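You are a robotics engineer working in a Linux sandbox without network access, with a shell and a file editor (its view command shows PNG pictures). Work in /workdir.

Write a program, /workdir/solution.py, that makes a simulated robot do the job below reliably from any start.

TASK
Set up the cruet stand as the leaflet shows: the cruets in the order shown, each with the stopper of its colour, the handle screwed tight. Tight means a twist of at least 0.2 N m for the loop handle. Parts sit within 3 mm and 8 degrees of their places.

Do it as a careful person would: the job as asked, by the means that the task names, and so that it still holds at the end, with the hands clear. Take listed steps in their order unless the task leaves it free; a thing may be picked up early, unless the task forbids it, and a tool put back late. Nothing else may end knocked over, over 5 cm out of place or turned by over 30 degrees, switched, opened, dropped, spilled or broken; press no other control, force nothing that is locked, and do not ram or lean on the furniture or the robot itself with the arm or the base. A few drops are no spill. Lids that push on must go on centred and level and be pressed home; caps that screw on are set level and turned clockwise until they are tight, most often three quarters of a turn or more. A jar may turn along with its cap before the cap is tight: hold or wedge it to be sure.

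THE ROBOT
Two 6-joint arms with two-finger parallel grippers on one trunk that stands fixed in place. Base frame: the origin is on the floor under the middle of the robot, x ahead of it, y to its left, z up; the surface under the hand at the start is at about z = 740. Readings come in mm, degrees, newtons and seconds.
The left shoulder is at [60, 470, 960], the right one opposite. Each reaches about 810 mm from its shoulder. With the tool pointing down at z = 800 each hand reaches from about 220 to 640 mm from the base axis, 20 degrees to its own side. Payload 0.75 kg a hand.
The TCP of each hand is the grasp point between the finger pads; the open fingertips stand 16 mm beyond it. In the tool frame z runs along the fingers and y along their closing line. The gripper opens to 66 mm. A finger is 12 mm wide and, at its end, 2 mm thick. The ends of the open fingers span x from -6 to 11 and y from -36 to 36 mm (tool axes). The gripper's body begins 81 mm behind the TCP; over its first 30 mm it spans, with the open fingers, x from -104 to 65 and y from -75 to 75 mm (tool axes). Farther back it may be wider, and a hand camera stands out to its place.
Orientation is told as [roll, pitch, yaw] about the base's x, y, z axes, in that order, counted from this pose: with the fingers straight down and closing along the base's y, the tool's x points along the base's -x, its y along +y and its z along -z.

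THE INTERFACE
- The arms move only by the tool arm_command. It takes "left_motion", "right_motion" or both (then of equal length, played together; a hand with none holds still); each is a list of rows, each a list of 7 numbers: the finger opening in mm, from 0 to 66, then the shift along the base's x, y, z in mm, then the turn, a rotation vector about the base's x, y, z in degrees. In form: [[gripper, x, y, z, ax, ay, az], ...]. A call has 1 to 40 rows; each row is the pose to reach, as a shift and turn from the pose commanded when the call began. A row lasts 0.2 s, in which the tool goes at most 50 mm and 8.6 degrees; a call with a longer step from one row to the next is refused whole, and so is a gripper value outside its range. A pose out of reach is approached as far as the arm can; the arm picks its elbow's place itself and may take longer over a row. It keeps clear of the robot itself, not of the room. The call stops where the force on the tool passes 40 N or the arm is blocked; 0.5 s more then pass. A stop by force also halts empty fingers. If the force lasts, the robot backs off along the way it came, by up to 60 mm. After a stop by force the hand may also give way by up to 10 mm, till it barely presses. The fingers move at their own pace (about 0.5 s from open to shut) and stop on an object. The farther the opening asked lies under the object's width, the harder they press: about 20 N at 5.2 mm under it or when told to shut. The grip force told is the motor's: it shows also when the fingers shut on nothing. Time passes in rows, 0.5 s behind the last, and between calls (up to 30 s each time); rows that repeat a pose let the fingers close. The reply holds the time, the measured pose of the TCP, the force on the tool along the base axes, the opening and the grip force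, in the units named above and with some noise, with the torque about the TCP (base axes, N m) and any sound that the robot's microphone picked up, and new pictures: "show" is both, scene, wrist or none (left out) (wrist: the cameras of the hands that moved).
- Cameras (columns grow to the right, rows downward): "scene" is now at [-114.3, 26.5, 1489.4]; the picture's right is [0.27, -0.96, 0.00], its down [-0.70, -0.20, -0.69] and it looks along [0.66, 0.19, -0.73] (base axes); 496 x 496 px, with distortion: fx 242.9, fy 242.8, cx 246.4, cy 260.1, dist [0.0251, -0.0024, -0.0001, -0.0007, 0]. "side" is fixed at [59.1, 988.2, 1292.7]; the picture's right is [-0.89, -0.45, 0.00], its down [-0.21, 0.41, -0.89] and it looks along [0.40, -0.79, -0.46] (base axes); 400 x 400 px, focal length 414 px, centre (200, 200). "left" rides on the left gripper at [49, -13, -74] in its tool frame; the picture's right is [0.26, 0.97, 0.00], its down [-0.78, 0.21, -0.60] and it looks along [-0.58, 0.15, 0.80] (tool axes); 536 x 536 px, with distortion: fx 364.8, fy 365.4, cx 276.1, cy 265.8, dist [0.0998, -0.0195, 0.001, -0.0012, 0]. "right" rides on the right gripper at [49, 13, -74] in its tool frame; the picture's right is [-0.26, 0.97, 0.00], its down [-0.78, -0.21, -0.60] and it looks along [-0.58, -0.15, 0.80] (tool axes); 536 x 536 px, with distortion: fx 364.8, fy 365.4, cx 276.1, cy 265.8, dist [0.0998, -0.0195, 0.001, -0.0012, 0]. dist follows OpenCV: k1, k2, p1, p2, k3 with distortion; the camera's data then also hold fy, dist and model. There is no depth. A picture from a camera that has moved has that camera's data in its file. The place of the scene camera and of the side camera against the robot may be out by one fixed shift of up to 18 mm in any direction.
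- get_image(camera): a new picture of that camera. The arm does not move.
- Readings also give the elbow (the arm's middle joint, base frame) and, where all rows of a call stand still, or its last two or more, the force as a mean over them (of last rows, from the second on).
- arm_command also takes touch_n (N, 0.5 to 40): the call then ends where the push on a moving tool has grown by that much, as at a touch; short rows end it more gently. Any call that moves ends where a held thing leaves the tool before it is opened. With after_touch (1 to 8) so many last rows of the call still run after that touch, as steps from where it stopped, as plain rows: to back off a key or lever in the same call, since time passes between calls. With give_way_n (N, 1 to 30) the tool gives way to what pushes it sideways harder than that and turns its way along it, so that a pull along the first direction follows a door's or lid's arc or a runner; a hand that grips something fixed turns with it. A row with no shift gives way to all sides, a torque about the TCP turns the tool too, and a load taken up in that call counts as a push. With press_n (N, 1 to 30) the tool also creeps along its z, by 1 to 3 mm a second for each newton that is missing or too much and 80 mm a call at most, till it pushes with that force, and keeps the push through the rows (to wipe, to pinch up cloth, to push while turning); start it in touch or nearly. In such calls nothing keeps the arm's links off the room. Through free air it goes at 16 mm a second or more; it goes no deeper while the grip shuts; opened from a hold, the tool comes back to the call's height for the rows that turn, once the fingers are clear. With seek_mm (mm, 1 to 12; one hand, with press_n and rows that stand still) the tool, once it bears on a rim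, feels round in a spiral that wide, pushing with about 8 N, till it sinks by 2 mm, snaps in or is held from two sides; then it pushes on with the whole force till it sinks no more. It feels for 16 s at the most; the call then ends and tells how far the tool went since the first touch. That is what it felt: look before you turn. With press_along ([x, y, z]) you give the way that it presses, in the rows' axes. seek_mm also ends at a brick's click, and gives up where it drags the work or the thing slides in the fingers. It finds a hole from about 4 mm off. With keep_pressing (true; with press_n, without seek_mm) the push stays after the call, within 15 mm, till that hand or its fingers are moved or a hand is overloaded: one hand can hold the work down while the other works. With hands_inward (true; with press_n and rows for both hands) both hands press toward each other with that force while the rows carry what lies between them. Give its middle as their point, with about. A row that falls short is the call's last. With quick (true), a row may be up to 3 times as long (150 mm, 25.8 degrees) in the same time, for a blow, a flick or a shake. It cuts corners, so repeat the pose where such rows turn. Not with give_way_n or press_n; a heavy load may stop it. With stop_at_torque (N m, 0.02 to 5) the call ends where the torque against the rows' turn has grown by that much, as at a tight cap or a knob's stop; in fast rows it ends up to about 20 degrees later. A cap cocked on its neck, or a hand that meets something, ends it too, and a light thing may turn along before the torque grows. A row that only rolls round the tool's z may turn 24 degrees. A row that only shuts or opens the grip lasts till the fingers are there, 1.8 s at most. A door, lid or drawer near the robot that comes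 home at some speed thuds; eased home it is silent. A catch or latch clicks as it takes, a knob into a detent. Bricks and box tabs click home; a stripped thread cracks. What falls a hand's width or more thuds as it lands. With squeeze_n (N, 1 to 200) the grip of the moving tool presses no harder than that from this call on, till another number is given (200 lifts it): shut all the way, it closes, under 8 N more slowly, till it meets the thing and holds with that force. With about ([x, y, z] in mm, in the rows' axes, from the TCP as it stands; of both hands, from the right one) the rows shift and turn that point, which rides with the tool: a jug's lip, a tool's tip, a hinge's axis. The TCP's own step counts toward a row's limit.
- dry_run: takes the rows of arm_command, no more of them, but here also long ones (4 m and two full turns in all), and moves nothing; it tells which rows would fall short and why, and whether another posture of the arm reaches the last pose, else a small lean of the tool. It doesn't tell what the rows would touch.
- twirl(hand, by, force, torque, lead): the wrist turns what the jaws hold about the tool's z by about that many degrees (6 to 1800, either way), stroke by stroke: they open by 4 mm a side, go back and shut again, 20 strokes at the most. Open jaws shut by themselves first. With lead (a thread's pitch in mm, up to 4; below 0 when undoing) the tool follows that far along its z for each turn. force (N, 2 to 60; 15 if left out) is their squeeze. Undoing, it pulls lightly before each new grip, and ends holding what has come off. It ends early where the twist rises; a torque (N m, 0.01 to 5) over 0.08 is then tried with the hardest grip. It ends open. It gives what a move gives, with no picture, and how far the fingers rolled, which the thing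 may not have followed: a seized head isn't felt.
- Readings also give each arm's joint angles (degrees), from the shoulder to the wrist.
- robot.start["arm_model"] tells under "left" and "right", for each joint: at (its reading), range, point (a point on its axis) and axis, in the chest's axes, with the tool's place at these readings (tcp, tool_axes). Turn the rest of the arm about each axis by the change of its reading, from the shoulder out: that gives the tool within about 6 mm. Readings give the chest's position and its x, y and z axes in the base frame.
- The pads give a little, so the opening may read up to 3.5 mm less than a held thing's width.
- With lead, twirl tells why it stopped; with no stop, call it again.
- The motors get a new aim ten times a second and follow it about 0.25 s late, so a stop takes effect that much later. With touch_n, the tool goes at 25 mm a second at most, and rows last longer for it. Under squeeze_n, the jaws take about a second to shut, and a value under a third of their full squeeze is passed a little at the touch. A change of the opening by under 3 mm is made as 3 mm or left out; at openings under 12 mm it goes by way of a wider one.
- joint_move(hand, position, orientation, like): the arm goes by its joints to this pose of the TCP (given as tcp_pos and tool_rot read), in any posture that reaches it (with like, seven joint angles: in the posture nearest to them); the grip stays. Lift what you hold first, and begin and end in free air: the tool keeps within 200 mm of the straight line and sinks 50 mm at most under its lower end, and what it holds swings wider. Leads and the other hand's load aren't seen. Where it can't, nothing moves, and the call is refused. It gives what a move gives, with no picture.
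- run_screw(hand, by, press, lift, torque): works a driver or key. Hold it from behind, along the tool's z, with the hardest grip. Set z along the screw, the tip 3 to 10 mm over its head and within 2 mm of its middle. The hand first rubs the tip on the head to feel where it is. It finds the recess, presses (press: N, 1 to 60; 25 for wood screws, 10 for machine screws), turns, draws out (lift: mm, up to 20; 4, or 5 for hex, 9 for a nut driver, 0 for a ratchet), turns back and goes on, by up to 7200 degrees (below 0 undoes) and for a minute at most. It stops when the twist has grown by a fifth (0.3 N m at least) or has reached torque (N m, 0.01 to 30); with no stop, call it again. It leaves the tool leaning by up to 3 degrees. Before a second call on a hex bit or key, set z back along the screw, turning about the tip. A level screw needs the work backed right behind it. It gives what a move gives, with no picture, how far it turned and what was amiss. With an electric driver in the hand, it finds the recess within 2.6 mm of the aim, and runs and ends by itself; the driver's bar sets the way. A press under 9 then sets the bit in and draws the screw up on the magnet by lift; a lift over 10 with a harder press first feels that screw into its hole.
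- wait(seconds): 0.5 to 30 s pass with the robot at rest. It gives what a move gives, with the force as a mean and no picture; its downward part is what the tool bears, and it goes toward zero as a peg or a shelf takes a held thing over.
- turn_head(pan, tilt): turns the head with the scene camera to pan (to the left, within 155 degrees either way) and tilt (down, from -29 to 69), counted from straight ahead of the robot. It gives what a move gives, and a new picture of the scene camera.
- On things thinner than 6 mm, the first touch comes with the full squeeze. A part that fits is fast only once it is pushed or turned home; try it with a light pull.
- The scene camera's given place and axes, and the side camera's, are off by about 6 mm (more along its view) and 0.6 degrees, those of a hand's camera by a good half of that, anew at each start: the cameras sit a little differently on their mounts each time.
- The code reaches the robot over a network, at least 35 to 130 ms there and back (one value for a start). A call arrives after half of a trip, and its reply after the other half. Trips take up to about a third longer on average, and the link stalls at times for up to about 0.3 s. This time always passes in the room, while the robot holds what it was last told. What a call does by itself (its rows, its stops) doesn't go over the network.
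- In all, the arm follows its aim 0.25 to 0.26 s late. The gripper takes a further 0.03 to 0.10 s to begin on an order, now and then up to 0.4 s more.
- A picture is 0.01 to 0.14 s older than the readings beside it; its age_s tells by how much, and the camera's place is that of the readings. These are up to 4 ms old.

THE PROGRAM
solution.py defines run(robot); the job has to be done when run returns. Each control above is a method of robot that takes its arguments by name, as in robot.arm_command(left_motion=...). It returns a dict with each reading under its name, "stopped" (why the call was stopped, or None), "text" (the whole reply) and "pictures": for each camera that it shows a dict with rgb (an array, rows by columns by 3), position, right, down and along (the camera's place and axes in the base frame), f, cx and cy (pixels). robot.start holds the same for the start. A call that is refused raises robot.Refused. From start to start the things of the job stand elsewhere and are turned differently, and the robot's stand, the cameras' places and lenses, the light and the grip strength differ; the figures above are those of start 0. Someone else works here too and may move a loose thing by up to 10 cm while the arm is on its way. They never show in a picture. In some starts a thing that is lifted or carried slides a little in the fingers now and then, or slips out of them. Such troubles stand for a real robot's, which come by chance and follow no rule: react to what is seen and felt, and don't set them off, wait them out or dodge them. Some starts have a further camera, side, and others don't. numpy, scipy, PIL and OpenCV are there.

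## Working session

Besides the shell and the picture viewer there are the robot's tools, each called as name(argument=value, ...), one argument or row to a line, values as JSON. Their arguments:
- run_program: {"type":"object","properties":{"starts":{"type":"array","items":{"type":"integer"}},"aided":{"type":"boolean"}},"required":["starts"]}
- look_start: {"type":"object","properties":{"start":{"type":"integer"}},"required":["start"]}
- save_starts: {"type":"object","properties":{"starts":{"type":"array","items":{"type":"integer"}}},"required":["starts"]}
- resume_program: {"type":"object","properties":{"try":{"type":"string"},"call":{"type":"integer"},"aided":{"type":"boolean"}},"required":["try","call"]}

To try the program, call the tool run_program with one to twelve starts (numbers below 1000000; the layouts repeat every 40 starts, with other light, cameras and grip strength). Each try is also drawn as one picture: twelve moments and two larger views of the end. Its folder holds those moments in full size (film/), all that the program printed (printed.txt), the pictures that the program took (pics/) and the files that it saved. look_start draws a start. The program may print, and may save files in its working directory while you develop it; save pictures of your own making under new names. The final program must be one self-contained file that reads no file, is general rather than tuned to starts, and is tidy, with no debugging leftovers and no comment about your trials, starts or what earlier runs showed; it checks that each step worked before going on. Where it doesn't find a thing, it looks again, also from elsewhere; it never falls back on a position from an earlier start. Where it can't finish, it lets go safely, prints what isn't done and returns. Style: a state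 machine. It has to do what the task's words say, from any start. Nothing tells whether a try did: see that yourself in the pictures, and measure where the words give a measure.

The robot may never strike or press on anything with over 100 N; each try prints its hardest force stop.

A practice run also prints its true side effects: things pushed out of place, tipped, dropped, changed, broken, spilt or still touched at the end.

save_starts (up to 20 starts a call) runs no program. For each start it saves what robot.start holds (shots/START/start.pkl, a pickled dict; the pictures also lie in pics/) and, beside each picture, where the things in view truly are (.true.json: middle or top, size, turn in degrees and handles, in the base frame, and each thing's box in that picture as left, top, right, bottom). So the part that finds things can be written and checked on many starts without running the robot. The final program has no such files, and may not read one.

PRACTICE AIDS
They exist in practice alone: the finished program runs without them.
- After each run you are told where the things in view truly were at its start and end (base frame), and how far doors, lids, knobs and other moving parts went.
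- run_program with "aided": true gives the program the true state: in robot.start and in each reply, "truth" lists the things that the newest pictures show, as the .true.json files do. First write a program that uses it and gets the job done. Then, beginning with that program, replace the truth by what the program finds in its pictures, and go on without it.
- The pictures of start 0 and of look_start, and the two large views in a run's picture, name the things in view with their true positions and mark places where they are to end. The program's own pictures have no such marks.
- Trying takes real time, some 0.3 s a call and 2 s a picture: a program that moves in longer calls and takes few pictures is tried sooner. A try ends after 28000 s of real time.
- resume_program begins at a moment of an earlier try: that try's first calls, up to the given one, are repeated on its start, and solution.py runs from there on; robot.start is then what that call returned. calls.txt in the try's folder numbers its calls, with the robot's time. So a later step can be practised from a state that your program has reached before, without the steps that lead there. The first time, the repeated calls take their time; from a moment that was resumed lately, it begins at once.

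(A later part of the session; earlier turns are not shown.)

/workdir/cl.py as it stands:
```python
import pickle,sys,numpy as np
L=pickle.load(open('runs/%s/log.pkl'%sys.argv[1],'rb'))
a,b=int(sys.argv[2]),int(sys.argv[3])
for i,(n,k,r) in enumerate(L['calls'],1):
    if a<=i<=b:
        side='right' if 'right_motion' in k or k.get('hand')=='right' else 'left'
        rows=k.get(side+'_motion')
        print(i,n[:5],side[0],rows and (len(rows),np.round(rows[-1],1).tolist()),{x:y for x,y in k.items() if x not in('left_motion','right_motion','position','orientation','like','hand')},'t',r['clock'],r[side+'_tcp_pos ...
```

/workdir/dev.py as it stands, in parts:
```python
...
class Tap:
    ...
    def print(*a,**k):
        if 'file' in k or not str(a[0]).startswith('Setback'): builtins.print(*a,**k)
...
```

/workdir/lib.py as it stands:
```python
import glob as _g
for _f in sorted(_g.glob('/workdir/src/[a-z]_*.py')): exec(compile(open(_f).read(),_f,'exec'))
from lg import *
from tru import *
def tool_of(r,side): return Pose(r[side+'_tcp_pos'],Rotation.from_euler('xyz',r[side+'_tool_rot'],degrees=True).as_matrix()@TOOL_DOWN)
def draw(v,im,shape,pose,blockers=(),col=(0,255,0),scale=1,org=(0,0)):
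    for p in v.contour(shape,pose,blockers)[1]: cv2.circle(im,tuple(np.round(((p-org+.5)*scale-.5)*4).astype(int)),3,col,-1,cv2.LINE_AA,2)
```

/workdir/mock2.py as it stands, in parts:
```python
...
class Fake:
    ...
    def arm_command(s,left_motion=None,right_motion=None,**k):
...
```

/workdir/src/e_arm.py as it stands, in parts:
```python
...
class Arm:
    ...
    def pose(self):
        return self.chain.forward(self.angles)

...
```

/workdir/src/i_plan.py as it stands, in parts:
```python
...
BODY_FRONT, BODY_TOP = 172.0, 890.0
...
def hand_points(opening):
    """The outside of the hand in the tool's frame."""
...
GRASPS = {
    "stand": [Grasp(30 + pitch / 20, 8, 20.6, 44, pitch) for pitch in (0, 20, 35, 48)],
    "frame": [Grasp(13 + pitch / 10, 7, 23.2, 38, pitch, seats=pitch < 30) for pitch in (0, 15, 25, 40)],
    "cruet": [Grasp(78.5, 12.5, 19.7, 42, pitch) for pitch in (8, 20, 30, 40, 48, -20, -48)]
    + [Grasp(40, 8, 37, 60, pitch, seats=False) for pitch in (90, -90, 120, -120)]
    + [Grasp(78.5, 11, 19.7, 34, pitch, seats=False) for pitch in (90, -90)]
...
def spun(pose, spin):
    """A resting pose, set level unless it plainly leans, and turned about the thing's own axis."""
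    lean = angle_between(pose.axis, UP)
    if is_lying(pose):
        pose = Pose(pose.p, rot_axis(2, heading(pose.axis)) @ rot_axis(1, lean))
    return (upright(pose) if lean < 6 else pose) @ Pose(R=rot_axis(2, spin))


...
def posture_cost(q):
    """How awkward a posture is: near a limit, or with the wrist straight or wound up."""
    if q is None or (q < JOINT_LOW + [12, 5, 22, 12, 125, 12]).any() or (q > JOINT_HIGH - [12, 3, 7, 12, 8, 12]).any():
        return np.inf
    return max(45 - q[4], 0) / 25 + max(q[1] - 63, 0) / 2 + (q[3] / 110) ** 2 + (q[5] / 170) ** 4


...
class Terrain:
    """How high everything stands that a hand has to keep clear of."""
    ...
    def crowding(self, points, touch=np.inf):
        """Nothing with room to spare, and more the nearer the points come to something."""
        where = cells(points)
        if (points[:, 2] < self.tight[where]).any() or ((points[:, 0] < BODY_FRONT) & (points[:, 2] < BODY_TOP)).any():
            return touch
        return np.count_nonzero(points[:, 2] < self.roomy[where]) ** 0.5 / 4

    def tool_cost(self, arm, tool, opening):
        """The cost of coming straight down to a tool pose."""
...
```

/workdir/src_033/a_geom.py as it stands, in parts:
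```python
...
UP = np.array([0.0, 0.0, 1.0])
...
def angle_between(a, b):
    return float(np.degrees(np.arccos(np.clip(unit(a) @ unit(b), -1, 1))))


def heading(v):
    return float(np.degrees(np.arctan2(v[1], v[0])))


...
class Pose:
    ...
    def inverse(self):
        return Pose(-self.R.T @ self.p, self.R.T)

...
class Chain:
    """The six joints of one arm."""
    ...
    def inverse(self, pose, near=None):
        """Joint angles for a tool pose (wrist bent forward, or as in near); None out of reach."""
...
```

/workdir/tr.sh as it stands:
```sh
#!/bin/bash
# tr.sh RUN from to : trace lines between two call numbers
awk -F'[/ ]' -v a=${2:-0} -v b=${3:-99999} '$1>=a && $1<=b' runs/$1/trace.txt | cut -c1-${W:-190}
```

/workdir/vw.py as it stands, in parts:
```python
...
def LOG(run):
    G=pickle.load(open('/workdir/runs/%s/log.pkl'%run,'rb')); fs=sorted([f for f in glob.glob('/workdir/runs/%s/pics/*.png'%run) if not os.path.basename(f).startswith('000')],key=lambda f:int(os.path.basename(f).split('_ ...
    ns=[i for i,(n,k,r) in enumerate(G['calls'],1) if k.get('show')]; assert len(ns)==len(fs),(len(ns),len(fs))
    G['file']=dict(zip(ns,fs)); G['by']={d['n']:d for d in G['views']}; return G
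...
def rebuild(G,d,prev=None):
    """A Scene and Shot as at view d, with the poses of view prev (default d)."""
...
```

```bash
cd /workdir && python3 cl.py 034_start27 633 641 | cut -c1-220; python3 cl.py 034_start27 651 668 | cut -c1-150;  python3 cl.py 034_start18 461 473 | cut -c1-150
```

```text
633 arm_c l (3, [0.0, 3.0, 1.2, -18.9, -0.4, -0.9, 0.3]) {} t 1024.7 [470.4, 122.1, 914.6] F [12.0, -10.4, 0.1] M [0.05, 0.14, 0.01] w 3.5 32.0 q6 70.2  
634 arm_c l (1, [0.0, 0.0, 0.0, 0.0, 0.0, 0.0, 0.0]) {'show': 'wrist'} t 1025.5 [470.4, 122.2, 914.6] F [12.0, -9.9, -1.1] M [0.1, 0.17, -0.03] w 3.5 31.8 q6 70.2  
635 arm_c l (2, [0.0, -0.3, 0.7, -28.0, 1.8, 2.2, 0.0]) {} t 1029.3 [471.3, 122.4, 908.7] F [1.9, -1.2, 2.1] M [0.08, 0.16, 0.05] w 3.5 32.5 q6 70.2  
636 arm_c l (2, [0.0, -2.0, -2.1, -0.2, 0.0, 0.0, -0.3]) {} t 1030.2 [470.9, 121.9, 908.0] F [1.0, -0.4, 1.5] M [0.04, 0.12, 0.0] w 3.5 31.6 q6 70.3  
637 arm_c l (6, [0.0, 1.6, -1.3, -10.0, 0.5, 0.6, -0.0]) {'touch_n': 9} t 1031.3 [468.8, 123.0, 904.2] F [-4.2, 4.0, -2.0] M [-0.04, -0.16, 0.01] w 3.5 31.9 q6 70.2 stopped in row 3 (left hand): the force  
638 joint l None {} t 1032.1 [468.9, 123.0, 904.0] F [0.2, 0.1, 5.9] M [0.01, -0.04, -0.02] w 3.5 31.9 q6 70.2  
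639 arm_c l (6, [0.0, 2.4, -1.9, -3.6, -0.0, -0.0, 0.0]) {'touch_n': 12} t 1033.3 [469.8, 122.2, 904.3] F [8.1, -6.9, 7.8] M [0.19, 0.25, -0.04] w 3.5 32.2 q6 70.3 stopped in row 3 (left hand): the force  
640 joint l None {} t 1034.1 [469.7, 122.1, 904.1] F [-1.5, 1.8, 9.5] M [-0.02, -0.12, -0.04] w 3.5 32.1 q6 70.3  
641 arm_c l (1, [0.0, 1.9, -1.7, 13.8, -1.1, -1.3, 0.0]) {'show': 'wrist'} t 1035.0 [469.9, 122.2, 904.4] F [2.5, -2.0, 3.2] M [0.14, 0.2, -0.01] w 3.5 32.1 q6 70.2  
651 arm_c l (2, [0.0, 0.4, 0.4, -3.7, 0.2, 0.3, 0.1]) {} t 1055.9 [472.2, 122.4, 911.7] F [-1.2, 0.9, 2.0] M [-0.05, 0.02, -0.01] w 3.5 31.6 q6 70.1  
652 arm_c l (2, [0.0, -2.8, -2.2, -0.9, 0.1, 0.1, -0.4]) {} t 1056.9 [470.0, 122.7, 908.8] F [1.6, -0.4, 1.0] M [0.05, 0.0, 0.0] w 3.5 32.2 q6 70.0  
653 arm_c l (2, [0.0, 1.3, -0.8, 1.9, -0.2, -0.3, 0.0]) {} t 1057.8 [470.3, 122.8, 909.7] F [-9.5, 9.2, -3.0] M [-0.16, -0.12, 0.0] w 3.5 31.8 q6 69.9
654 arm_c l (2, [0.0, 0.8, -1.3, 1.9, -0.2, -0.3, -0.0]) {} t 1058.8 [470.8, 121.7, 911.0] F [-7.7, 6.9, -2.0] M [0.02, -0.06, 0.03] w 3.5 32.3 q6 70.
655 arm_c l (2, [0.0, 2.2, 1.0, -3.2, 0.1, 0.2, 0.2]) {} t 1059.7 [470.9, 121.2, 908.5] F [-8.4, 7.8, -1.0] M [0.16, 0.12, 0.02] w 3.5 32.0 q6 69.9  
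656 arm_c l (2, [0.0, 1.6, 1.5, 0.3, -0.0, -0.0, 0.2]) {} t 1060.7 [473.1, 122.7, 908.4] F [-10.2, 8.3, -2.6] M [-0.15, -0.08, -0.03] w 3.5 31.6 q6 69
657 arm_c l (2, [0.0, -3.0, -2.5, -0.8, 0.1, 0.1, -0.4]) {} t 1061.6 [472.6, 121.7, 907.6] F [-9.9, 8.4, -3.0] M [-0.16, -0.1, 0.0] w 3.5 31.9 q6 70.0
658 arm_c l (2, [0.0, -1.1, -0.1, -1.0, 0.1, 0.1, -0.1]) {} t 1062.6 [471.4, 120.2, 907.9] F [-0.6, 0.0, 2.0] M [0.07, 0.14, -0.05] w 3.5 32.0 q6 70.2
659 arm_c l (2, [0.0, 1.5, 3.1, -1.0, 0.1, 0.1, 0.4]) {} t 1063.5 [472.0, 120.2, 906.6] F [3.8, -2.8, 1.6] M [0.05, 0.18, 0.02] w 3.5 32.5 q6 70.2  
660 arm_c l (2, [0.0, -0.7, 1.4, -1.8, 0.2, 0.3, 0.1]) {} t 1064.5 [472.2, 123.0, 903.6] F [3.8, -4.3, 1.6] M [0.17, 0.07, 0.01] w 3.5 31.9 q6 70.0  
661 arm_c l (2, [0.0, -3.1, -1.9, 31.0, -1.9, -2.3, -0.4]) {} t 1065.4 [470.5, 122.7, 913.4] F [6.5, -5.6, -2.2] M [-0.17, -0.14, -0.01] w 3.5 31.7 q6
662 arm_c l (2, [0.0, -0.0, -0.3, -33.4, 2.1, 2.5, -0.0]) {} t 1066.5 [469.0, 122.1, 904.2] F [-3.4, 3.3, 2.2] M [0.12, 0.17, -0.02] w 3.5 32.1 q6 70.
663 arm_c l (2, [0.0, 1.7, 2.2, 39.7, -2.5, -3.1, 0.3]) {} t 1067.5 [470.4, 122.0, 922.5] F [11.4, -10.3, -0.5] M [0.12, 0.08, -0.01] w 3.5 32.4 q6 70
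664 arm_c l (2, [0.0, -0.4, 0.7, -33.8, 2.2, 2.7, 0.0]) {} t 1068.4 [469.5, 123.6, 909.9] F [-6.6, 4.8, -0.8] M [-0.13, -0.14, 0.03] w 3.5 31.9 q6 69.
665 arm_c l (6, [0.0, 1.0, -0.8, -15.5, 0.8, 1.0, -0.0]) {'touch_n': 9} t 1070.4 [470.2, 123.6, 904.4] F [-0.4, 0.1, 0.2] M [-0.01, -0.15, 0.01] w 3.5
666 joint l None {} t 1071.1 [470.2, 123.5, 904.2] F [-2.0, 0.8, 6.2] M [0.01, -0.03, 0.04] w 3.5 31.7 q6 69.9  
667 arm_c l (6, [0.0, 2.6, -2.2, -5.3, 0.0, 0.0, 0.0]) {'touch_n': 12} t 1072.5 [470.8, 122.7, 904.2] F [7.9, -7.1, 7.7] M [0.2, 0.25, -0.02] w 3.5 31
668 joint l None {} t 1073.3 [470.5, 122.9, 904.0] F [-1.0, 1.1, 5.9] M [0.06, 0.03, 0.04] w 3.5 32.2 q6 69.9  
461 arm_c l (2, [0.0, -2.2, -2.2, 40.2, -3.0, -2.5, -0.3]) {} t 774.5 [433.1, 54.2, 924.0] F [7.4, -6.3, -1.9] M [-0.11, -0.14, -0.08] w 4.2 32.7 q6 6
462 arm_c l (2, [0.0, 2.4, 2.4, -31.9, 2.4, 2.0, 0.3]) {} t 775.4 [432.8, 54.5, 916.3] F [-8.3, 10.3, -3.1] M [-0.16, -0.15, -0.02] w 4.2 32.7 q6 69.5
463 arm_c l (2, [0.0, 1.9, -0.8, 2.7, -0.4, -0.3, 0.1]) {} t 776.4 [434.0, 53.4, 917.2] F [-1.1, 0.2, 0.8] M [0.15, 0.21, 0.02] w 4.2 32.7 q6 69.6  
464 arm_c l (2, [0.0, 1.2, -0.3, -5.7, 0.3, 0.3, 0.1]) {} t 777.4 [436.0, 54.4, 916.3] F [-3.4, 2.4, 0.3] M [0.09, 0.2, 0.04] w 4.2 33.3 q6 69.5  
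465 arm_c l (2, [0.0, -4.0, -3.6, -4.7, 0.3, 0.3, -0.5]) {} t 778.4 [433.1, 52.2, 908.6] F [-9.2, 11.3, -2.2] M [-0.2, -0.1, -0.03] w 4.2 32.9 q6 69.5
466 arm_c l (2, [0.0, 0.6, 3.3, -2.9, 0.4, 0.3, 0.3]) {} t 779.3 [434.6, 53.6, 907.4] F [-5.5, 6.8, -0.9] M [-0.09, -0.13, -0.03] w 4.2 33.3 q6 69.4  
467 arm_c l (2, [0.0, -1.4, 1.2, 34.2, -2.3, -2.0, -0.0]) {} t 780.3 [432.4, 55.9, 917.3] F [10.5, -13.3, -0.3] M [0.23, 0.07, 0.03] w 4.2 32.8 q6 69.
468 arm_c l (2, [0.0, 0.8, -0.4, -31.1, 2.2, 1.9, 0.0]) {} t 781.2 [432.9, 55.4, 909.5] F [-8.8, 11.5, -1.7] M [-0.18, -0.09, -0.03] w 4.2 32.5 q6 69.
469 arm_c l (2, [0.0, 2.1, -2.2, 4.4, -0.6, -0.5, 0.0]) {} t 782.2 [434.6, 53.7, 911.7] F [-5.6, 6.3, -1.3] M [0.04, 0.08, 0.01] w 4.2 32.5 q6 69.4  
470 arm_c l (6, [0.0, 1.0, -1.2, -13.7, 0.8, 0.7, -0.0]) {'touch_n': 9} t 783.7 [434.5, 54.2, 909.6] F [-7.2, 9.9, -3.0] M [-0.25, -0.08, 0.0] w 4.2 3
471 joint l None {} t 784.5 [434.0, 54.8, 905.6] F [-5.1, 4.9, 2.5] M [-0.04, -0.05, -0.06] w 4.2 33.0 q6 69.4  
472 arm_c l (6, [0.0, 1.3, -1.5, -7.3, 0.2, 0.2, 0.1]) {'touch_n': 12} t 786.2 [435.5, 53.0, 905.5] F [-8.7, 10.2, 6.2] M [-0.13, -0.05, -0.02] w 4.2 
473 arm_c l (1, [0.0, 0.0, 0.0, 0.0, 0.0, 0.0, 0.0]) {'show': 'wrist'} t 787.0 [435.6, 52.9, 905.5] F [-7.8, 9.6, 6.6] M [-0.1, 0.0, -0.04] w 4.2 32.9
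```

```bash
cd /workdir && cat vw.py | head -60; cat t28.py | head -60; W=150 ./tr.sh 034_start26 440 470; grep -c . runs/034_start26/trace.txt; grep -n "handle" runs/034_start26/trace.txt | head -20 | cut -c1-160
```

```text
from lib import *
import sys,os
def LOG(run):
    G=pickle.load(open('/workdir/runs/%s/log.pkl'%run,'rb')); fs=sorted([f for f in glob.glob('/workdir/runs/%s/pics/*.png'%run) if not os.path.basename(f).startswith('000')],key=lambda f:int(os.path.basename(f).split('_')[0]))
    ns=[i for i,(n,k,r) in enumerate(G['calls'],1) if k.get('show')]; assert len(ns)==len(fs),(len(ns),len(fs))
    G['file']=dict(zip(ns,fs)); G['by']={d['n']:d for d in G['views']}; return G
def picture(G,d): return dict(d['pic'],rgb=cv2.imread(G['file'][d['n']])[...,::-1].copy())
def mkview(G,d): return View(picture(G,d),Pose(*d['cam']))
def overlay(G,d,size=536,marks=True):
    v=mkview(G,d); im=gam(v.rgb[...,::-1].copy(),.8); sc=size/536; im=cv2.resize(im,None,fx=sc,fy=sc,interpolation=cv2.INTER_CUBIC if sc>1 else cv2.INTER_AREA)
    items=[(SHAPES[k.split()[-1]],Pose(*p)) for k,p in d['poses'].items()]; F=(make_fingers(d['w'],.6),Pose(*d['tool']))
    if marks:
        for s,p in items: draw(v,im,s,p,[F]+[o for o in items if o[1] is not p],scale=sc)
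    return im
def rebuild(G,d,prev=None):
    """A Scene and Shot as at view d, with the poses of view prev (default d)."""
    arm=Arm.__new__(Arm); arm.side=d['side']; arm.chain=Chain(arm.side); arm.mount=Pose(*d['mount']); arm.reading=arm.anchor=d['q']; arm.width=d['w']; arm.local=np.zeros(6); arm.held=None
    arm.offset=arm.chain.inverse(Pose(*d['tool']),d['q'])-d['q']
    things={}
    for k,p in (prev or d)['poses'].items():
        w=k.split(); t=things[k]=Thing(w[-1],w[0] if len(w)>1 else None); t.pose=Pose(*p)
    sc=Scene([arm],list(things.values())); sc.table_colour[arm]=d['table']; sc.wall=G['maps'][3]; sc.clutter,sc.on_table,sc.leaflets=G['maps'][:3]
    sc.covariance[:6,:6]*=.02
    for t in things.values(): sc.rest(t,t.pose,1.5,2)
    shot=Shot(arm,picture(G,d))
    if d['held']: t=arm.held=things[d['held']]; t.grip=shot.tool.inverse()@Pose(*d['poses'][d['held']]); t.pose=None
    return sc,shot,things
if __name__=='__main__':
    G=LOG(sys.argv[1]); a,b=int(sys.argv[2]),int(sys.argv[3]); size=int(sys.argv[4]) if len(sys.argv)>4 else 450
    ds=[d for d in G['views'] if a<=d['n']<=b]
    mont([overlay(G,d,size,len(sys.argv)<=5) for d in ds],'v/a.jpg',min(len(ds),max(1,1400//size)),None,['%d %s'%(d['n'],d['tag']) for d in ds])
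from t22 import *
def q3(m,pose,spin): 
    q=m.arm.chain.inverse(spun(pose,spin)@m.grasp.pose); return '%d'%q[2]
def sim(s,keep=None):
    W,miss=truth_scene(s); J=object.__new__(Job); by={t.name:t for t in W.things}; t0=time.time()
    for a in W.arms: a.read=None
    init=Job.__init__
    class A: pass
    J.arms=W.arms; J.scene=W; J.stand,J.frame,J.handle,J.block=(by[k] for k in('stand','frame','handle','block'))
    J.cruets={c:by[c+' cruet'] for c in TINTS}; J.stoppers={c:by[c+' stopper'] for c in TINTS}
    J.first_ring=45.; J.unchecked=[J.handle,*J.stoppers.values()]; J.tight=False; J.setbacks=J.surveys=J.moves=0; J.use=lambda a:None; o=[]; J.move=None; J.slides=0; W.lost=False
    if keep is not None: keep.append(J)
    while J.waiting():
        try: st=J.choose().__name__
        except Setback as e: st=str(e)
        if st=='study_post': J.stand.shape=make_stand(POST); continue
        if st!='approach': o.append('STUCK '+st); break
        m=J.move; t=m.thing; pick=q3(m,t.pose,m.spin); d=m.destination or J.seat(t); place=''
        if t is not J.stand:
            c,sp=Terrain(W,[t]).best_spin(m.arm,m.grasp.pose,m.grasp.opening,d,spins(t.kind,d) if m.destination else seat_spins(t.kind) if t is not J.handle else ANY_SPIN); place=q3(m,d,sp)
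        else: place='%dmm'%norm(d.p-t.pose.p)
        o.append('%s%s%s%d%s%s/%s'%((t.colour or '')[:1],t.kind[:3 if t is J.stand else 1].upper(),m.arm.side[0],m.grasp.pitch,':' if m.destination is None else '~' if is_lying(m.destination) else '^',pick,place))
        t.pose=d; t.seated=m.destination is None
    return s,' '.join(o),'%.0fs'%(time.time()-t0)
if __name__=='__main__':
    from multiprocessing import Pool
    for r in Pool(2).imap(sim,eval(sys.argv[1])): print(*r)
440/99 -- carry T[612, -370] y-112 t1 z841
441/99 -- insert T[403, 146] y-6 t0 z930
443/100    held pink stopper 0.38 0.89 [-0.3 -0.4  0.1 -0.5 -0.   0. ]
445/101    held pink stopper 0.38 0.89 [-0.1  0.   0.   0.1  0.1  0. ]
454/101    entry pink stopper [-1.3 -0.9 13.9]
456/101    entered pink stopper [-3.3 -3.6  3.1]
458/101    down pink stopper [ 1.   1.4 -0.3]
459/102    held pink stopper 0.33 0.70 [ 0.   0.   0.   0.5 -0.1  0. ]
459/102    in pink stopper [0.3 1.2 0.9] 0.59
465/103    after T[404, 150] y-6 t0 z832 [408.9 150.  851.8] True stand T[426, 107] y-109 t0 z740 ([431.  108.5 740.2] 72.12)
465/103 -- survey 
178
14:23/10    find handle (0.72 [281.4 -46.1 753.8] True)
```

```bash
cd /workdir && cat > t50.py <<'E'
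from vw import *
G=LOG('034_start26'); d=G['views'][-1]
sc,shot,things=rebuild(G,d)
class A: 
    def __init__(s,side): s.side=side; s.chain=Chain(side)
arms=[A('left'),A('right')]
h=things['handle']; print(h.pose.p,h.middle,angle_between(h.pose.axis,UP),heading(h.pose.axis), d['truth'].get('loop handle'))
T=Terrain(sc,[h])
for arm in arms:
  for g in GRASPS['handle']:
    for sp in (0,180):
        tool=spun(h.pose,sp)@g.pose; q=arm.chain.inverse(tool); pts=tool(hand_points(g.opening))
        if posture_cost(q)<np.inf: print(arm.side,g.pitch,g.skew,sp,'post %.1f'%posture_cost(q),'low %.1f'%pts[:,2].min(),'crowd',T.crowding(pts),'body',((pts[:,0]<BODY_FRONT)&(pts[:,2]<BODY_TOP)).any(),T.tool_cost(arm,tool,g.opening))
E
python3 t50.py
```

```text
[285.5  -38.59 746.12] [326.73 -66.76 743.56] 92.93308234994403 -34.33802838187171 {'name': 'loop handle', 'centre': [323.0, -68.0, 746.0], 'size': [47.0, 28.0, 101.0], 'yaw': 55.0, 'tilt': 91, 'foot_top_z': [731.0, 761.0]}
left 96 0 0 post 0.8 low 737.7 crowd inf body False inf
left -96 0 180 post 0.6 low 737.7 crowd inf body False inf
left 120 0 0 post 0.5 low 736.1 crowd inf body False inf
left -120 0 180 post 0.8 low 736.6 crowd inf body True inf
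left -138 0 180 post 1.3 low 736.6 crowd inf body True inf
left 140 25 0 post 0.5 low 735.9 crowd inf body True inf
left -140 25 180 post 0.4 low 734.1 crowd inf body True inf
left 130 42 0 post 0.3 low 735.8 crowd inf body True inf
left -130 42 180 post 0.2 low 736.5 crowd inf body True inf
left 140 42 0 post 0.4 low 735.7 crowd inf body True inf
right 96 0 0 post 0.1 low 737.7 crowd inf body False inf
right -96 0 180 post 0.1 low 737.7 crowd inf body False inf
right 72 0 0 post 0.1 low 736.8 crowd inf body False inf
right -72 0 180 post 0.2 low 736.4 crowd inf body False inf
right 120 0 0 post 0.3 low 736.1 crowd inf body False inf
right -120 0 180 post 0.1 low 736.6 crowd inf body True inf
right -138 0 180 post 0.2 low 736.6 crowd inf body True inf
right 52 0 0 post 0.2 low 736.6 crowd inf body False inf
right -51 0 180 post 0.5 low 735.8 crowd inf body False inf
right 60 0 0 post 0.1 low 736.5 crowd inf body False inf
right 52 25 0 post 0.1 low 736.8 crowd inf body False inf
right 52 -25 0 post 0.3 low 736.8 crowd inf body False inf
right -51 25 180 post 0.5 low 736.0 crowd inf body False inf
right -51 -25 180 post 0.6 low 736.0 crowd inf body False inf
right 140 25 0 post 0.6 low 735.9 crowd inf body True inf
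right 140 -25 0 post 2.4 low 735.9 crowd inf body True inf
right -140 25 180 post 0.3 low 734.1 crowd inf body True inf
right 130 42 0 post 0.7 low 735.8 crowd inf body True inf
right 130 -42 0 post 1.7 low 735.8 crowd inf body False inf
right -130 42 180 post 0.5 low 736.5 crowd inf body True inf
right -130 -42 180 post 2.0 low 736.5 crowd inf body False inf
right 140 42 0 post 0.8 low 735.7 crowd inf body True inf
```

```bash
cd /workdir && cat > solution.py <<'E'
def run(robot):
    def show(r):
        T={t['name']:t for t in r.get('truth',[])}
        print(r['clock'],r['left_tcp_pos'],r['left_tool_rot'],r['left_force'],r['left_gripper_width'],r['stopped'],[(T[n]['centre'],T[n]['tilt'],T[n]['foot_top_z']) for n in('loop handle','cruet stand') if n in T])
    show(robot.start)
    r=robot.arm_command(left_motion=[[0,0,0,0,0,0,0]]*3,press_n=8,seek_mm=5,show='wrist')
    print(r['text'][:500]); show(r)
    show(robot.arm_command(left_motion=[[0,0,0,0,0,0,0]],show='wrist'))
E
```

```text
(no output)
```

resume_program(
  try="034_start27",
  call=668,
  aided=true,
)

```text
start 27: the program ran to its end; ended at 1088 s after 2 calls; force stops 0; side effects: cs handle is still touched; picture: runs/035_start27/film.png
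truly, at the start (base frame, mm): cruet stand middle [522.0, 6.0, 778.0], turned 92.0 degrees; ring frame middle [500.0, 304.0, 751.0], turned 138.0 degrees; pink cruet middle [386.0, -66.0, 785.0], turned 24.0 degrees; pink stopper middle [356.0, 113.0, 759.0], turned 67.0 degrees; green cruet middle [376.0, 11.0, 785.0], turned 96.0 degrees; green stopper middle [452.0, -414.0, 759.0], turned 16.0 degrees; yellow cruet middle [557.0, -141.0, 785.0], turned 68.0 degrees; yellow stopper middle [283.0, -208.0, 759.0], turned -151.0 degrees; blue cruet middle [492.0, -333.0, 785.0], turned -28.0 degrees; blue stopper middle [344.0, -374.0, 759.0], turned -8.0 degrees; loop handle middle [452.0, 153.0, 749.0], turned 27.0 degrees; drilled stopper block middle [345.0, -225.0, 752.0], turned -90.0 degrees; cruet leaflet middle [724.0, 229.0, 873.0], turned -90.0 degrees
truly, at the end (base frame, mm): cruet stand middle [474.0, 126.0, 778.0], turned 91.0 degrees; ring frame middle [474.0, 127.0, 793.0], turned 90.0 degrees; pink cruet middle [441.0, 160.0, 801.0], turned -7.0 degrees; pink stopper middle [441.0, 160.0, 851.0], turned -9.0 degrees; green cruet middle [441.0, 94.0, 801.0], turned 100.0 degrees; green stopper middle [441.0, 94.0, 851.0], turned 162.0 degrees; yellow cruet middle [506.0, 93.0, 801.0], turned 159.0 degrees; yellow stopper middle [507.0, 93.0, 851.0], turned -1.0 degrees; blue cruet middle [508.0, 160.0, 801.0], turned 46.0 degrees; blue stopper middle [508.0, 159.0, 851.0], turned 19.0 degrees; loop handle middle [472.0, 125.0, 859.0], turned 30.0 degrees; cruet leaflet middle [724.0, 229.0, 873.0], turned -90.0 degrees; large tree tier middle [450.0, -540.0, 770.0], turned -79.0 degrees; drilled stopper block middle [345.0, -225.0, 752.0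], turned -90.0 degrees; medium tree tier middle [360.0, -700.0, 769.0], turned -79.0 degrees; pointed tree top middle [510.0, -700.0, 771.0], turned -79.0 degrees
1073.3 [470.4, 123.1, 903.9] [-2.2, 1.3, 30.9] [-0.9, -0.3, 6.1] 3.5 None [([473.0, 128.0, 868.0], 1, [817.0, 919.0]), ([474.0, 126.0, 778.0], 0, [740.0, 817.0])]
clock: 1087.3
left_tcp_pos: [467.8, 120.1, 894.2]
left_tool_rot: [-2.6, 0.1, 31.2]
left_force: [-1.6, 1.9, 1.1]
left_mean force: [1.85, -0.23, 10.2]
left_moment: [-0.06, -0.08, 0.03]
left_gripper_width: 3.2
left_finger_force: 31.4
left_joint angles: [40.3, 39.1, 0.0, 62.7, 1.0, 75.8, 71.2]
left_elbow: [240.0, 318.0, 1154.9]
right_tcp_pos: [363.7, -440.1, 1020.4]
right_tool_rot: [2.2, 1.0, 2.0]
right_force: [1.1, 0.3, -1.1]
right_mean force: [0.06, -0.01, 0.03]
right_moment: [0.02, -0.04, 0.0]
ri
1087.3 [467.8, 120.1, 894.2] [-2.6, 0.1, 31.2] [-1.6, 1.9, 1.1] 3.2 stopped in row 3 (left hand): it sank and bears again, or is held from two sides; the commanded pose is now the measured one [([472.0, 125.0, 859.0], 4, [807.0, 911.0]), ([474.0, 126.0, 778.0], 0, [740.0, 817.0])]
1088.1 [467.9, 120.1, 894.2] [-2.6, 0.2, 31.2] [-2.2, 1.1, -1.4] 3.2 None [([472.0, 125.0, 859.0], 4, [807.0, 911.0]), ([474.0, 126.0, 778.0], 0, [740.0, 817.0])]
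```

```bash
cd /workdir && W=140 ./tr.sh 034_start19 470 486; W=140 ./tr.sh 034_start28 396 413; W=140 ./tr.sh 034_start27 368 387; for r in 032 033 034; do cat runs/${r}_start*/trace.txt | grep " entered" | wc -l; done
```

```text
480/120    entry yellow stopper [ 3.4 -1.5 21.5]
483/120    entered yellow stopper [ 7.9 -3.9 14.2]
483/120    down yellow stopper [ 7.9 -3.9 14.2]
484/121    held yellow stopper 0.43 0.91 [-0.   0.   0.   0.1  0.  -0. ]
484/121    in yellow stopper [ 6.7 -3.1 13.6] 0.66
484/121 !! SETBACK the yellow stopper did not go home
484/121    after T[564, 231] y45 t0 z846 None False stand T[509, 243] y36 t0 z740 ([518.6 235.2 740.1] 32.26)
484/121 -- recover T[564, 231] y45 t0 z846
397/99    held yellow stopper 0.32 0.91 [-0.1 -0.   0.  -0.1  0.4  0. ]
409/99    entry yellow stopper [ 3.7 -0.5 24.6]
410/99    entered yellow stopper [ 7.9 -3.5 14.1]
410/99    down yellow stopper [ 7.9 -3.5 14.1]
411/100    held yellow stopper 0.32 0.90 [ 0.   0.  -0.   0.1  0.  -0. ]
411/100    in yellow stopper [ 7.3 -2.6 13.5] 0.34
411/100 !! SETBACK the yellow stopper did not go home
411/100    after T[530, 95] y74 t1 z846 None False stand T[493, 135] y-94 t0 z740 ([494.9 132.6 740.1] -7.50)
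411/100 -- recover T[530, 95] y74 t1 z846
370/90 -- grip T[303, 12] y18 t0 z740
370/90    grip blue cruet [0.5 0.2 0.5] [-0.1  0.  -0.2]
373/91    held blue cruet 0.43 0.87 [ 0.1 -0.2  0.7 -0.7 -0.4  0. ]
374/91 -- carry T[301, 14] y18 t1 z839
375/91 -- insert T[510, 158] y48 t1 z855
377/92    held blue cruet 0.44 0.88 [ 0.   0.  -0.  -0.1 -0.  -0. ]
379/93    held blue cruet 0.46 0.88 [-0.  0.  0.  0.  0.  0.]
383/93    entry blue cruet [ 0.4 -0.3 39.4]
384/93    entered blue cruet [ 5.7 -3.6 33.5]
384/93    down blue cruet [ 5.7 -3.6 33.5]
385/94    held blue cruet 0.45 0.88 [-0.2  0.2 -0.1  0.4  0.4 -0. ]
385/94    in blue cruet [ 5.3 -3.1 33.6] 0.93
385/94 !! SETBACK the blue cruet did not go home
385/94    after T[514, 156] y48 t1 z789 None False stand T[474, 126] y91 t0 z740 ([470.1 130.  740.1] 0.34)
385/94 -- recover T[514, 156] y48 t1 z789
0
91
126
```

```bash
cd /workdir && python3 cl.py 034_start19 466 483 | cut -c1-175; python3 cl.py 034_start27 379 385 | cut -c1-175; cat runs/033_start*/trace.txt runs/034_start*/trace.txt | grep -E " (entry|entered) " | sed 's/\[/ /;s/\]/ /' | awk '{n=NF; x=$(n-2);y=$(n-1); d=sqrt(x*x+y*y); k=$2" "$(n-3); b=d<1?0:d<2?1:d<3?2:d<5?3:4; c[k" "b]++} END{for(k in c)print k,c[k]}' | sort | paste -sd' ' | fold -w 200
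```

```text
466 arm_c l (1, [0.0, 0.0, 0.0, 0.0, 0.0, 0.0, 0.0]) {'show': 'wrist'} t 793.0 [559.1, 238.1, 907.3] F [2.5, -1.2, 1.5] M [0.04, 0.19, 0.03] w 19.6 23.8 q6 14.0  
467 arm_c l (3, [0.0, -1.1, -1.9, -16.3, -1.0, -0.6, -0.2]) {} t 796.1 [558.6, 236.4, 895.0] F [1.3, -0.9, 4.1] M [0.11, 0.13, 0.05] w 19.6 23.9 q6 14.3  
468 arm_c l (1, [0.0, 0.0, 0.0, 0.0, 0.0, 0.0, 0.0]) {'show': 'wrist'} t 796.9 [558.5, 236.4, 894.6] F [1.7, -0.6, 2.8] M [0.16, 0.16, 0.05] w 19.6 24.1 q6 14.3  
469 arm_c l (2, [0.0, 0.1, 2.8, -5.1, 0.3, 0.5, 0.3]) {} t 800.0 [558.3, 238.1, 888.7] F [-3.6, 1.0, 1.6] M [-0.01, -0.11, 0.0] w 19.6 23.8 q6 14.1  
470 arm_c l (2, [0.0, 0.2, -0.3, -4.2, 0.2, 0.3, -0.0]) {} t 800.9 [558.4, 238.1, 885.7] F [1.5, -1.1, 2.9] M [0.09, 0.15, 0.03] w 19.6 23.8 q6 14.1  
471 arm_c l (2, [0.0, -0.3, -0.3, -1.7, 0.1, 0.2, -0.0]) {} t 801.9 [557.0, 239.2, 881.2] F [-5.8, 4.2, 0.6] M [-0.09, -0.09, -0.01] w 19.6 23.6 q6 14.1  
472 arm_c l (2, [0.0, 1.7, -0.9, 28.7, -1.3, -2.6, -0.0]) {} t 802.9 [557.6, 238.6, 886.1] F [6.8, -4.5, -2.2] M [-0.08, -0.04, 0.06] w 19.6 23.8 q6 14.1  
473 arm_c l (2, [0.0, 0.6, -1.0, 1.2, -0.1, -0.2, -0.1]) {} t 803.9 [558.3, 238.1, 888.6] F [10.9, -4.9, -1.6] M [0.06, 0.15, 0.02] w 19.6 24.0 q6 14.1  
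474 arm_c l (2, [0.0, -3.0, 1.4, -33.0, 1.5, 3.1, -0.0]) {} t 804.9 [556.2, 239.4, 877.3] F [-8.1, 6.0, 0.1] M [-0.12, -0.16, 0.03] w 19.6 24.0 q6 14.1  
475 arm_c l (2, [0.0, 1.5, -1.7, 38.4, -1.7, -3.4, -0.1]) {} t 805.8 [556.9, 237.7, 893.9] F [7.3, -3.1, -2.6] M [-0.15, -0.11, -0.04] w 19.6 24.6 q6 14.4  
476 arm_c l (2, [0.0, -0.3, 3.1, -35.5, 1.6, 3.1, 0.3]) {} t 806.8 [556.4, 238.9, 880.3] F [-8.4, 4.2, -0.1] M [-0.03, -0.12, -0.02] w 19.6 23.6 q6 14.1  
477 arm_c l (2, [0.0, 0.8, -0.1, 42.9, -1.9, -3.7, 0.0]) {} t 807.8 [557.3, 239.0, 901.2] F [8.2, -4.0, -1.7] M [0.11, 0.08, 0.02] w 19.6 23.8 q6 14.0  
478 arm_c l (2, [0.0, -1.4, -0.8, -40.6, 1.8, 3.6, -0.1]) {} t 808.8 [557.3, 239.3, 884.3] F [-4.9, 2.3, 0.2] M [-0.15, -0.14, 0.0] w 19.6 23.8 q6 14.0  
479 arm_c l (2, [0.0, 1.2, -1.7, 2.1, -0.2, -0.3, -0.1]) {} t 809.8 [557.0, 238.8, 883.4] F [-6.8, 3.3, 0.6] M [0.01, 0.17, -0.03] w 19.6 23.7 q6 14.2  
480 arm_c l (2, [0.0, 2.9, -1.6, 3.9, -0.3, -0.6, -0.0]) {} t 810.7 [561.3, 236.7, 888.4] F [-9.4, 5.1, -0.8] M [-0.13, -0.1, -0.04] w 19.6 24.0 q6 14.2  
481 arm_c l (6, [0.0, 2.0, -1.0, -16.1, 0.6, 1.1, -0.0]) {'touch_n': 9} t 812.9 [564.7, 234.8, 880.8] F [7.5, -4.1, 7.0] M [0.06, 0.2, 0.03] w 19.6 24.0 q6 14.2 stopped in row
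482 joint l None {} t 813.7 [564.4, 235.1, 881.0] F [0.9, 0.0, 8.5] M [0.06, 0.15, 0.03] w 19.6 24.0 q6 14.2  
483 arm_c l (6, [0.0, 2.3, -0.9, -4.6, 0.1, 0.2, 0.0]) {'touch_n': 12} t 815.5 [565.7, 234.4, 881.1] F [-4.5, 3.5, 9.3] M [0.06, 0.22, 0.01] w 19.6 24.1 q6 14.2  
379 arm_c l (1, [0.0, 0.0, 0.0, 0.0, 0.0, 0.0, 0.0]) {'show': 'wrist'} t 602.5 [507.4, 155.9, 889.1] F [2.2, -1.7, 1.4] M [0.12, 0.1, -0.04] w 20.0 32.4 q6 4.9  
380 arm_c l (2, [0.0, 0.1, -1.7, 1.2, -0.1, -0.2, -0.1]) {} t 605.4 [506.8, 156.0, 887.1] F [-4.6, 3.3, 0.2] M [-0.04, -0.11, -0.05] w 20.0 32.3 q6 4.9  
381 arm_c l (2, [0.0, 1.5, -1.2, 2.3, -0.2, -0.3, -0.0]) {} t 606.4 [506.7, 155.2, 886.8] F [-9.0, 7.6, -2.1] M [0.04, 0.01, -0.02] w 20.0 31.8 q6 4.9  
382 arm_c l (2, [0.0, 2.7, 1.0, 2.0, -0.2, -0.3, 0.2]) {} t 607.3 [508.4, 154.7, 888.2] F [-8.5, 5.4, -0.8] M [0.19, 0.11, -0.02] w 20.0 32.6 q6 4.8  
383 arm_c l (2, [0.0, -0.1, 0.8, -0.6, 0.1, 0.1, 0.1]) {} t 608.2 [508.8, 155.1, 888.9] F [-10.6, 7.1, -2.1] M [-0.15, -0.1, 0.01] w 20.0 31.5 q6 5.0  
384 arm_c l (6, [0.0, 5.1, -3.5, -10.4, 0.2, 0.3, -0.0]) {'touch_n': 9} t 610.0 [514.1, 151.9, 883.1] F [-10.5, 6.6, 2.1] M [0.01, 0.06, -0.01] w 20.0 32.4 q6 4.9  
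385 arm_c l (1, [0.0, 0.0, 0.0, 0.0, 0.0, 0.0, 0.0]) {'show': 'wrist'} t 610.8 [514.2, 151.8, 883.1] F [-8.2, 5.8, 3.0] M [0.04, 0.12, 0.03] w 20.0 31.7 q6 4.9  
entered cruet 0 12 entered cruet 1 24 entered cruet 2 21 entered cruet 3 18 entered cruet 4 10 entered frame 1 4 entered frame 2 12 entered frame 3 6 entered handle 0 5 entered handle 1 8 entered hand
le 2 8 entered handle 3 3 entered stopper 0 14 entered stopper 1 28 entered stopper 2 25 entered stopper 3 16 entered stopper 4 3 entry cruet 0 68 entry cruet 1 9 entry cruet 2 6 entry cruet 3 2 entry
 frame 0 19 entry frame 1 2 entry frame 2 1 entry handle 0 19 entry handle 1 4 entry handle 2 1 entry stopper 0 67 entry stopper 1 14 entry stopper 2 2 entry stopper 3 3
```

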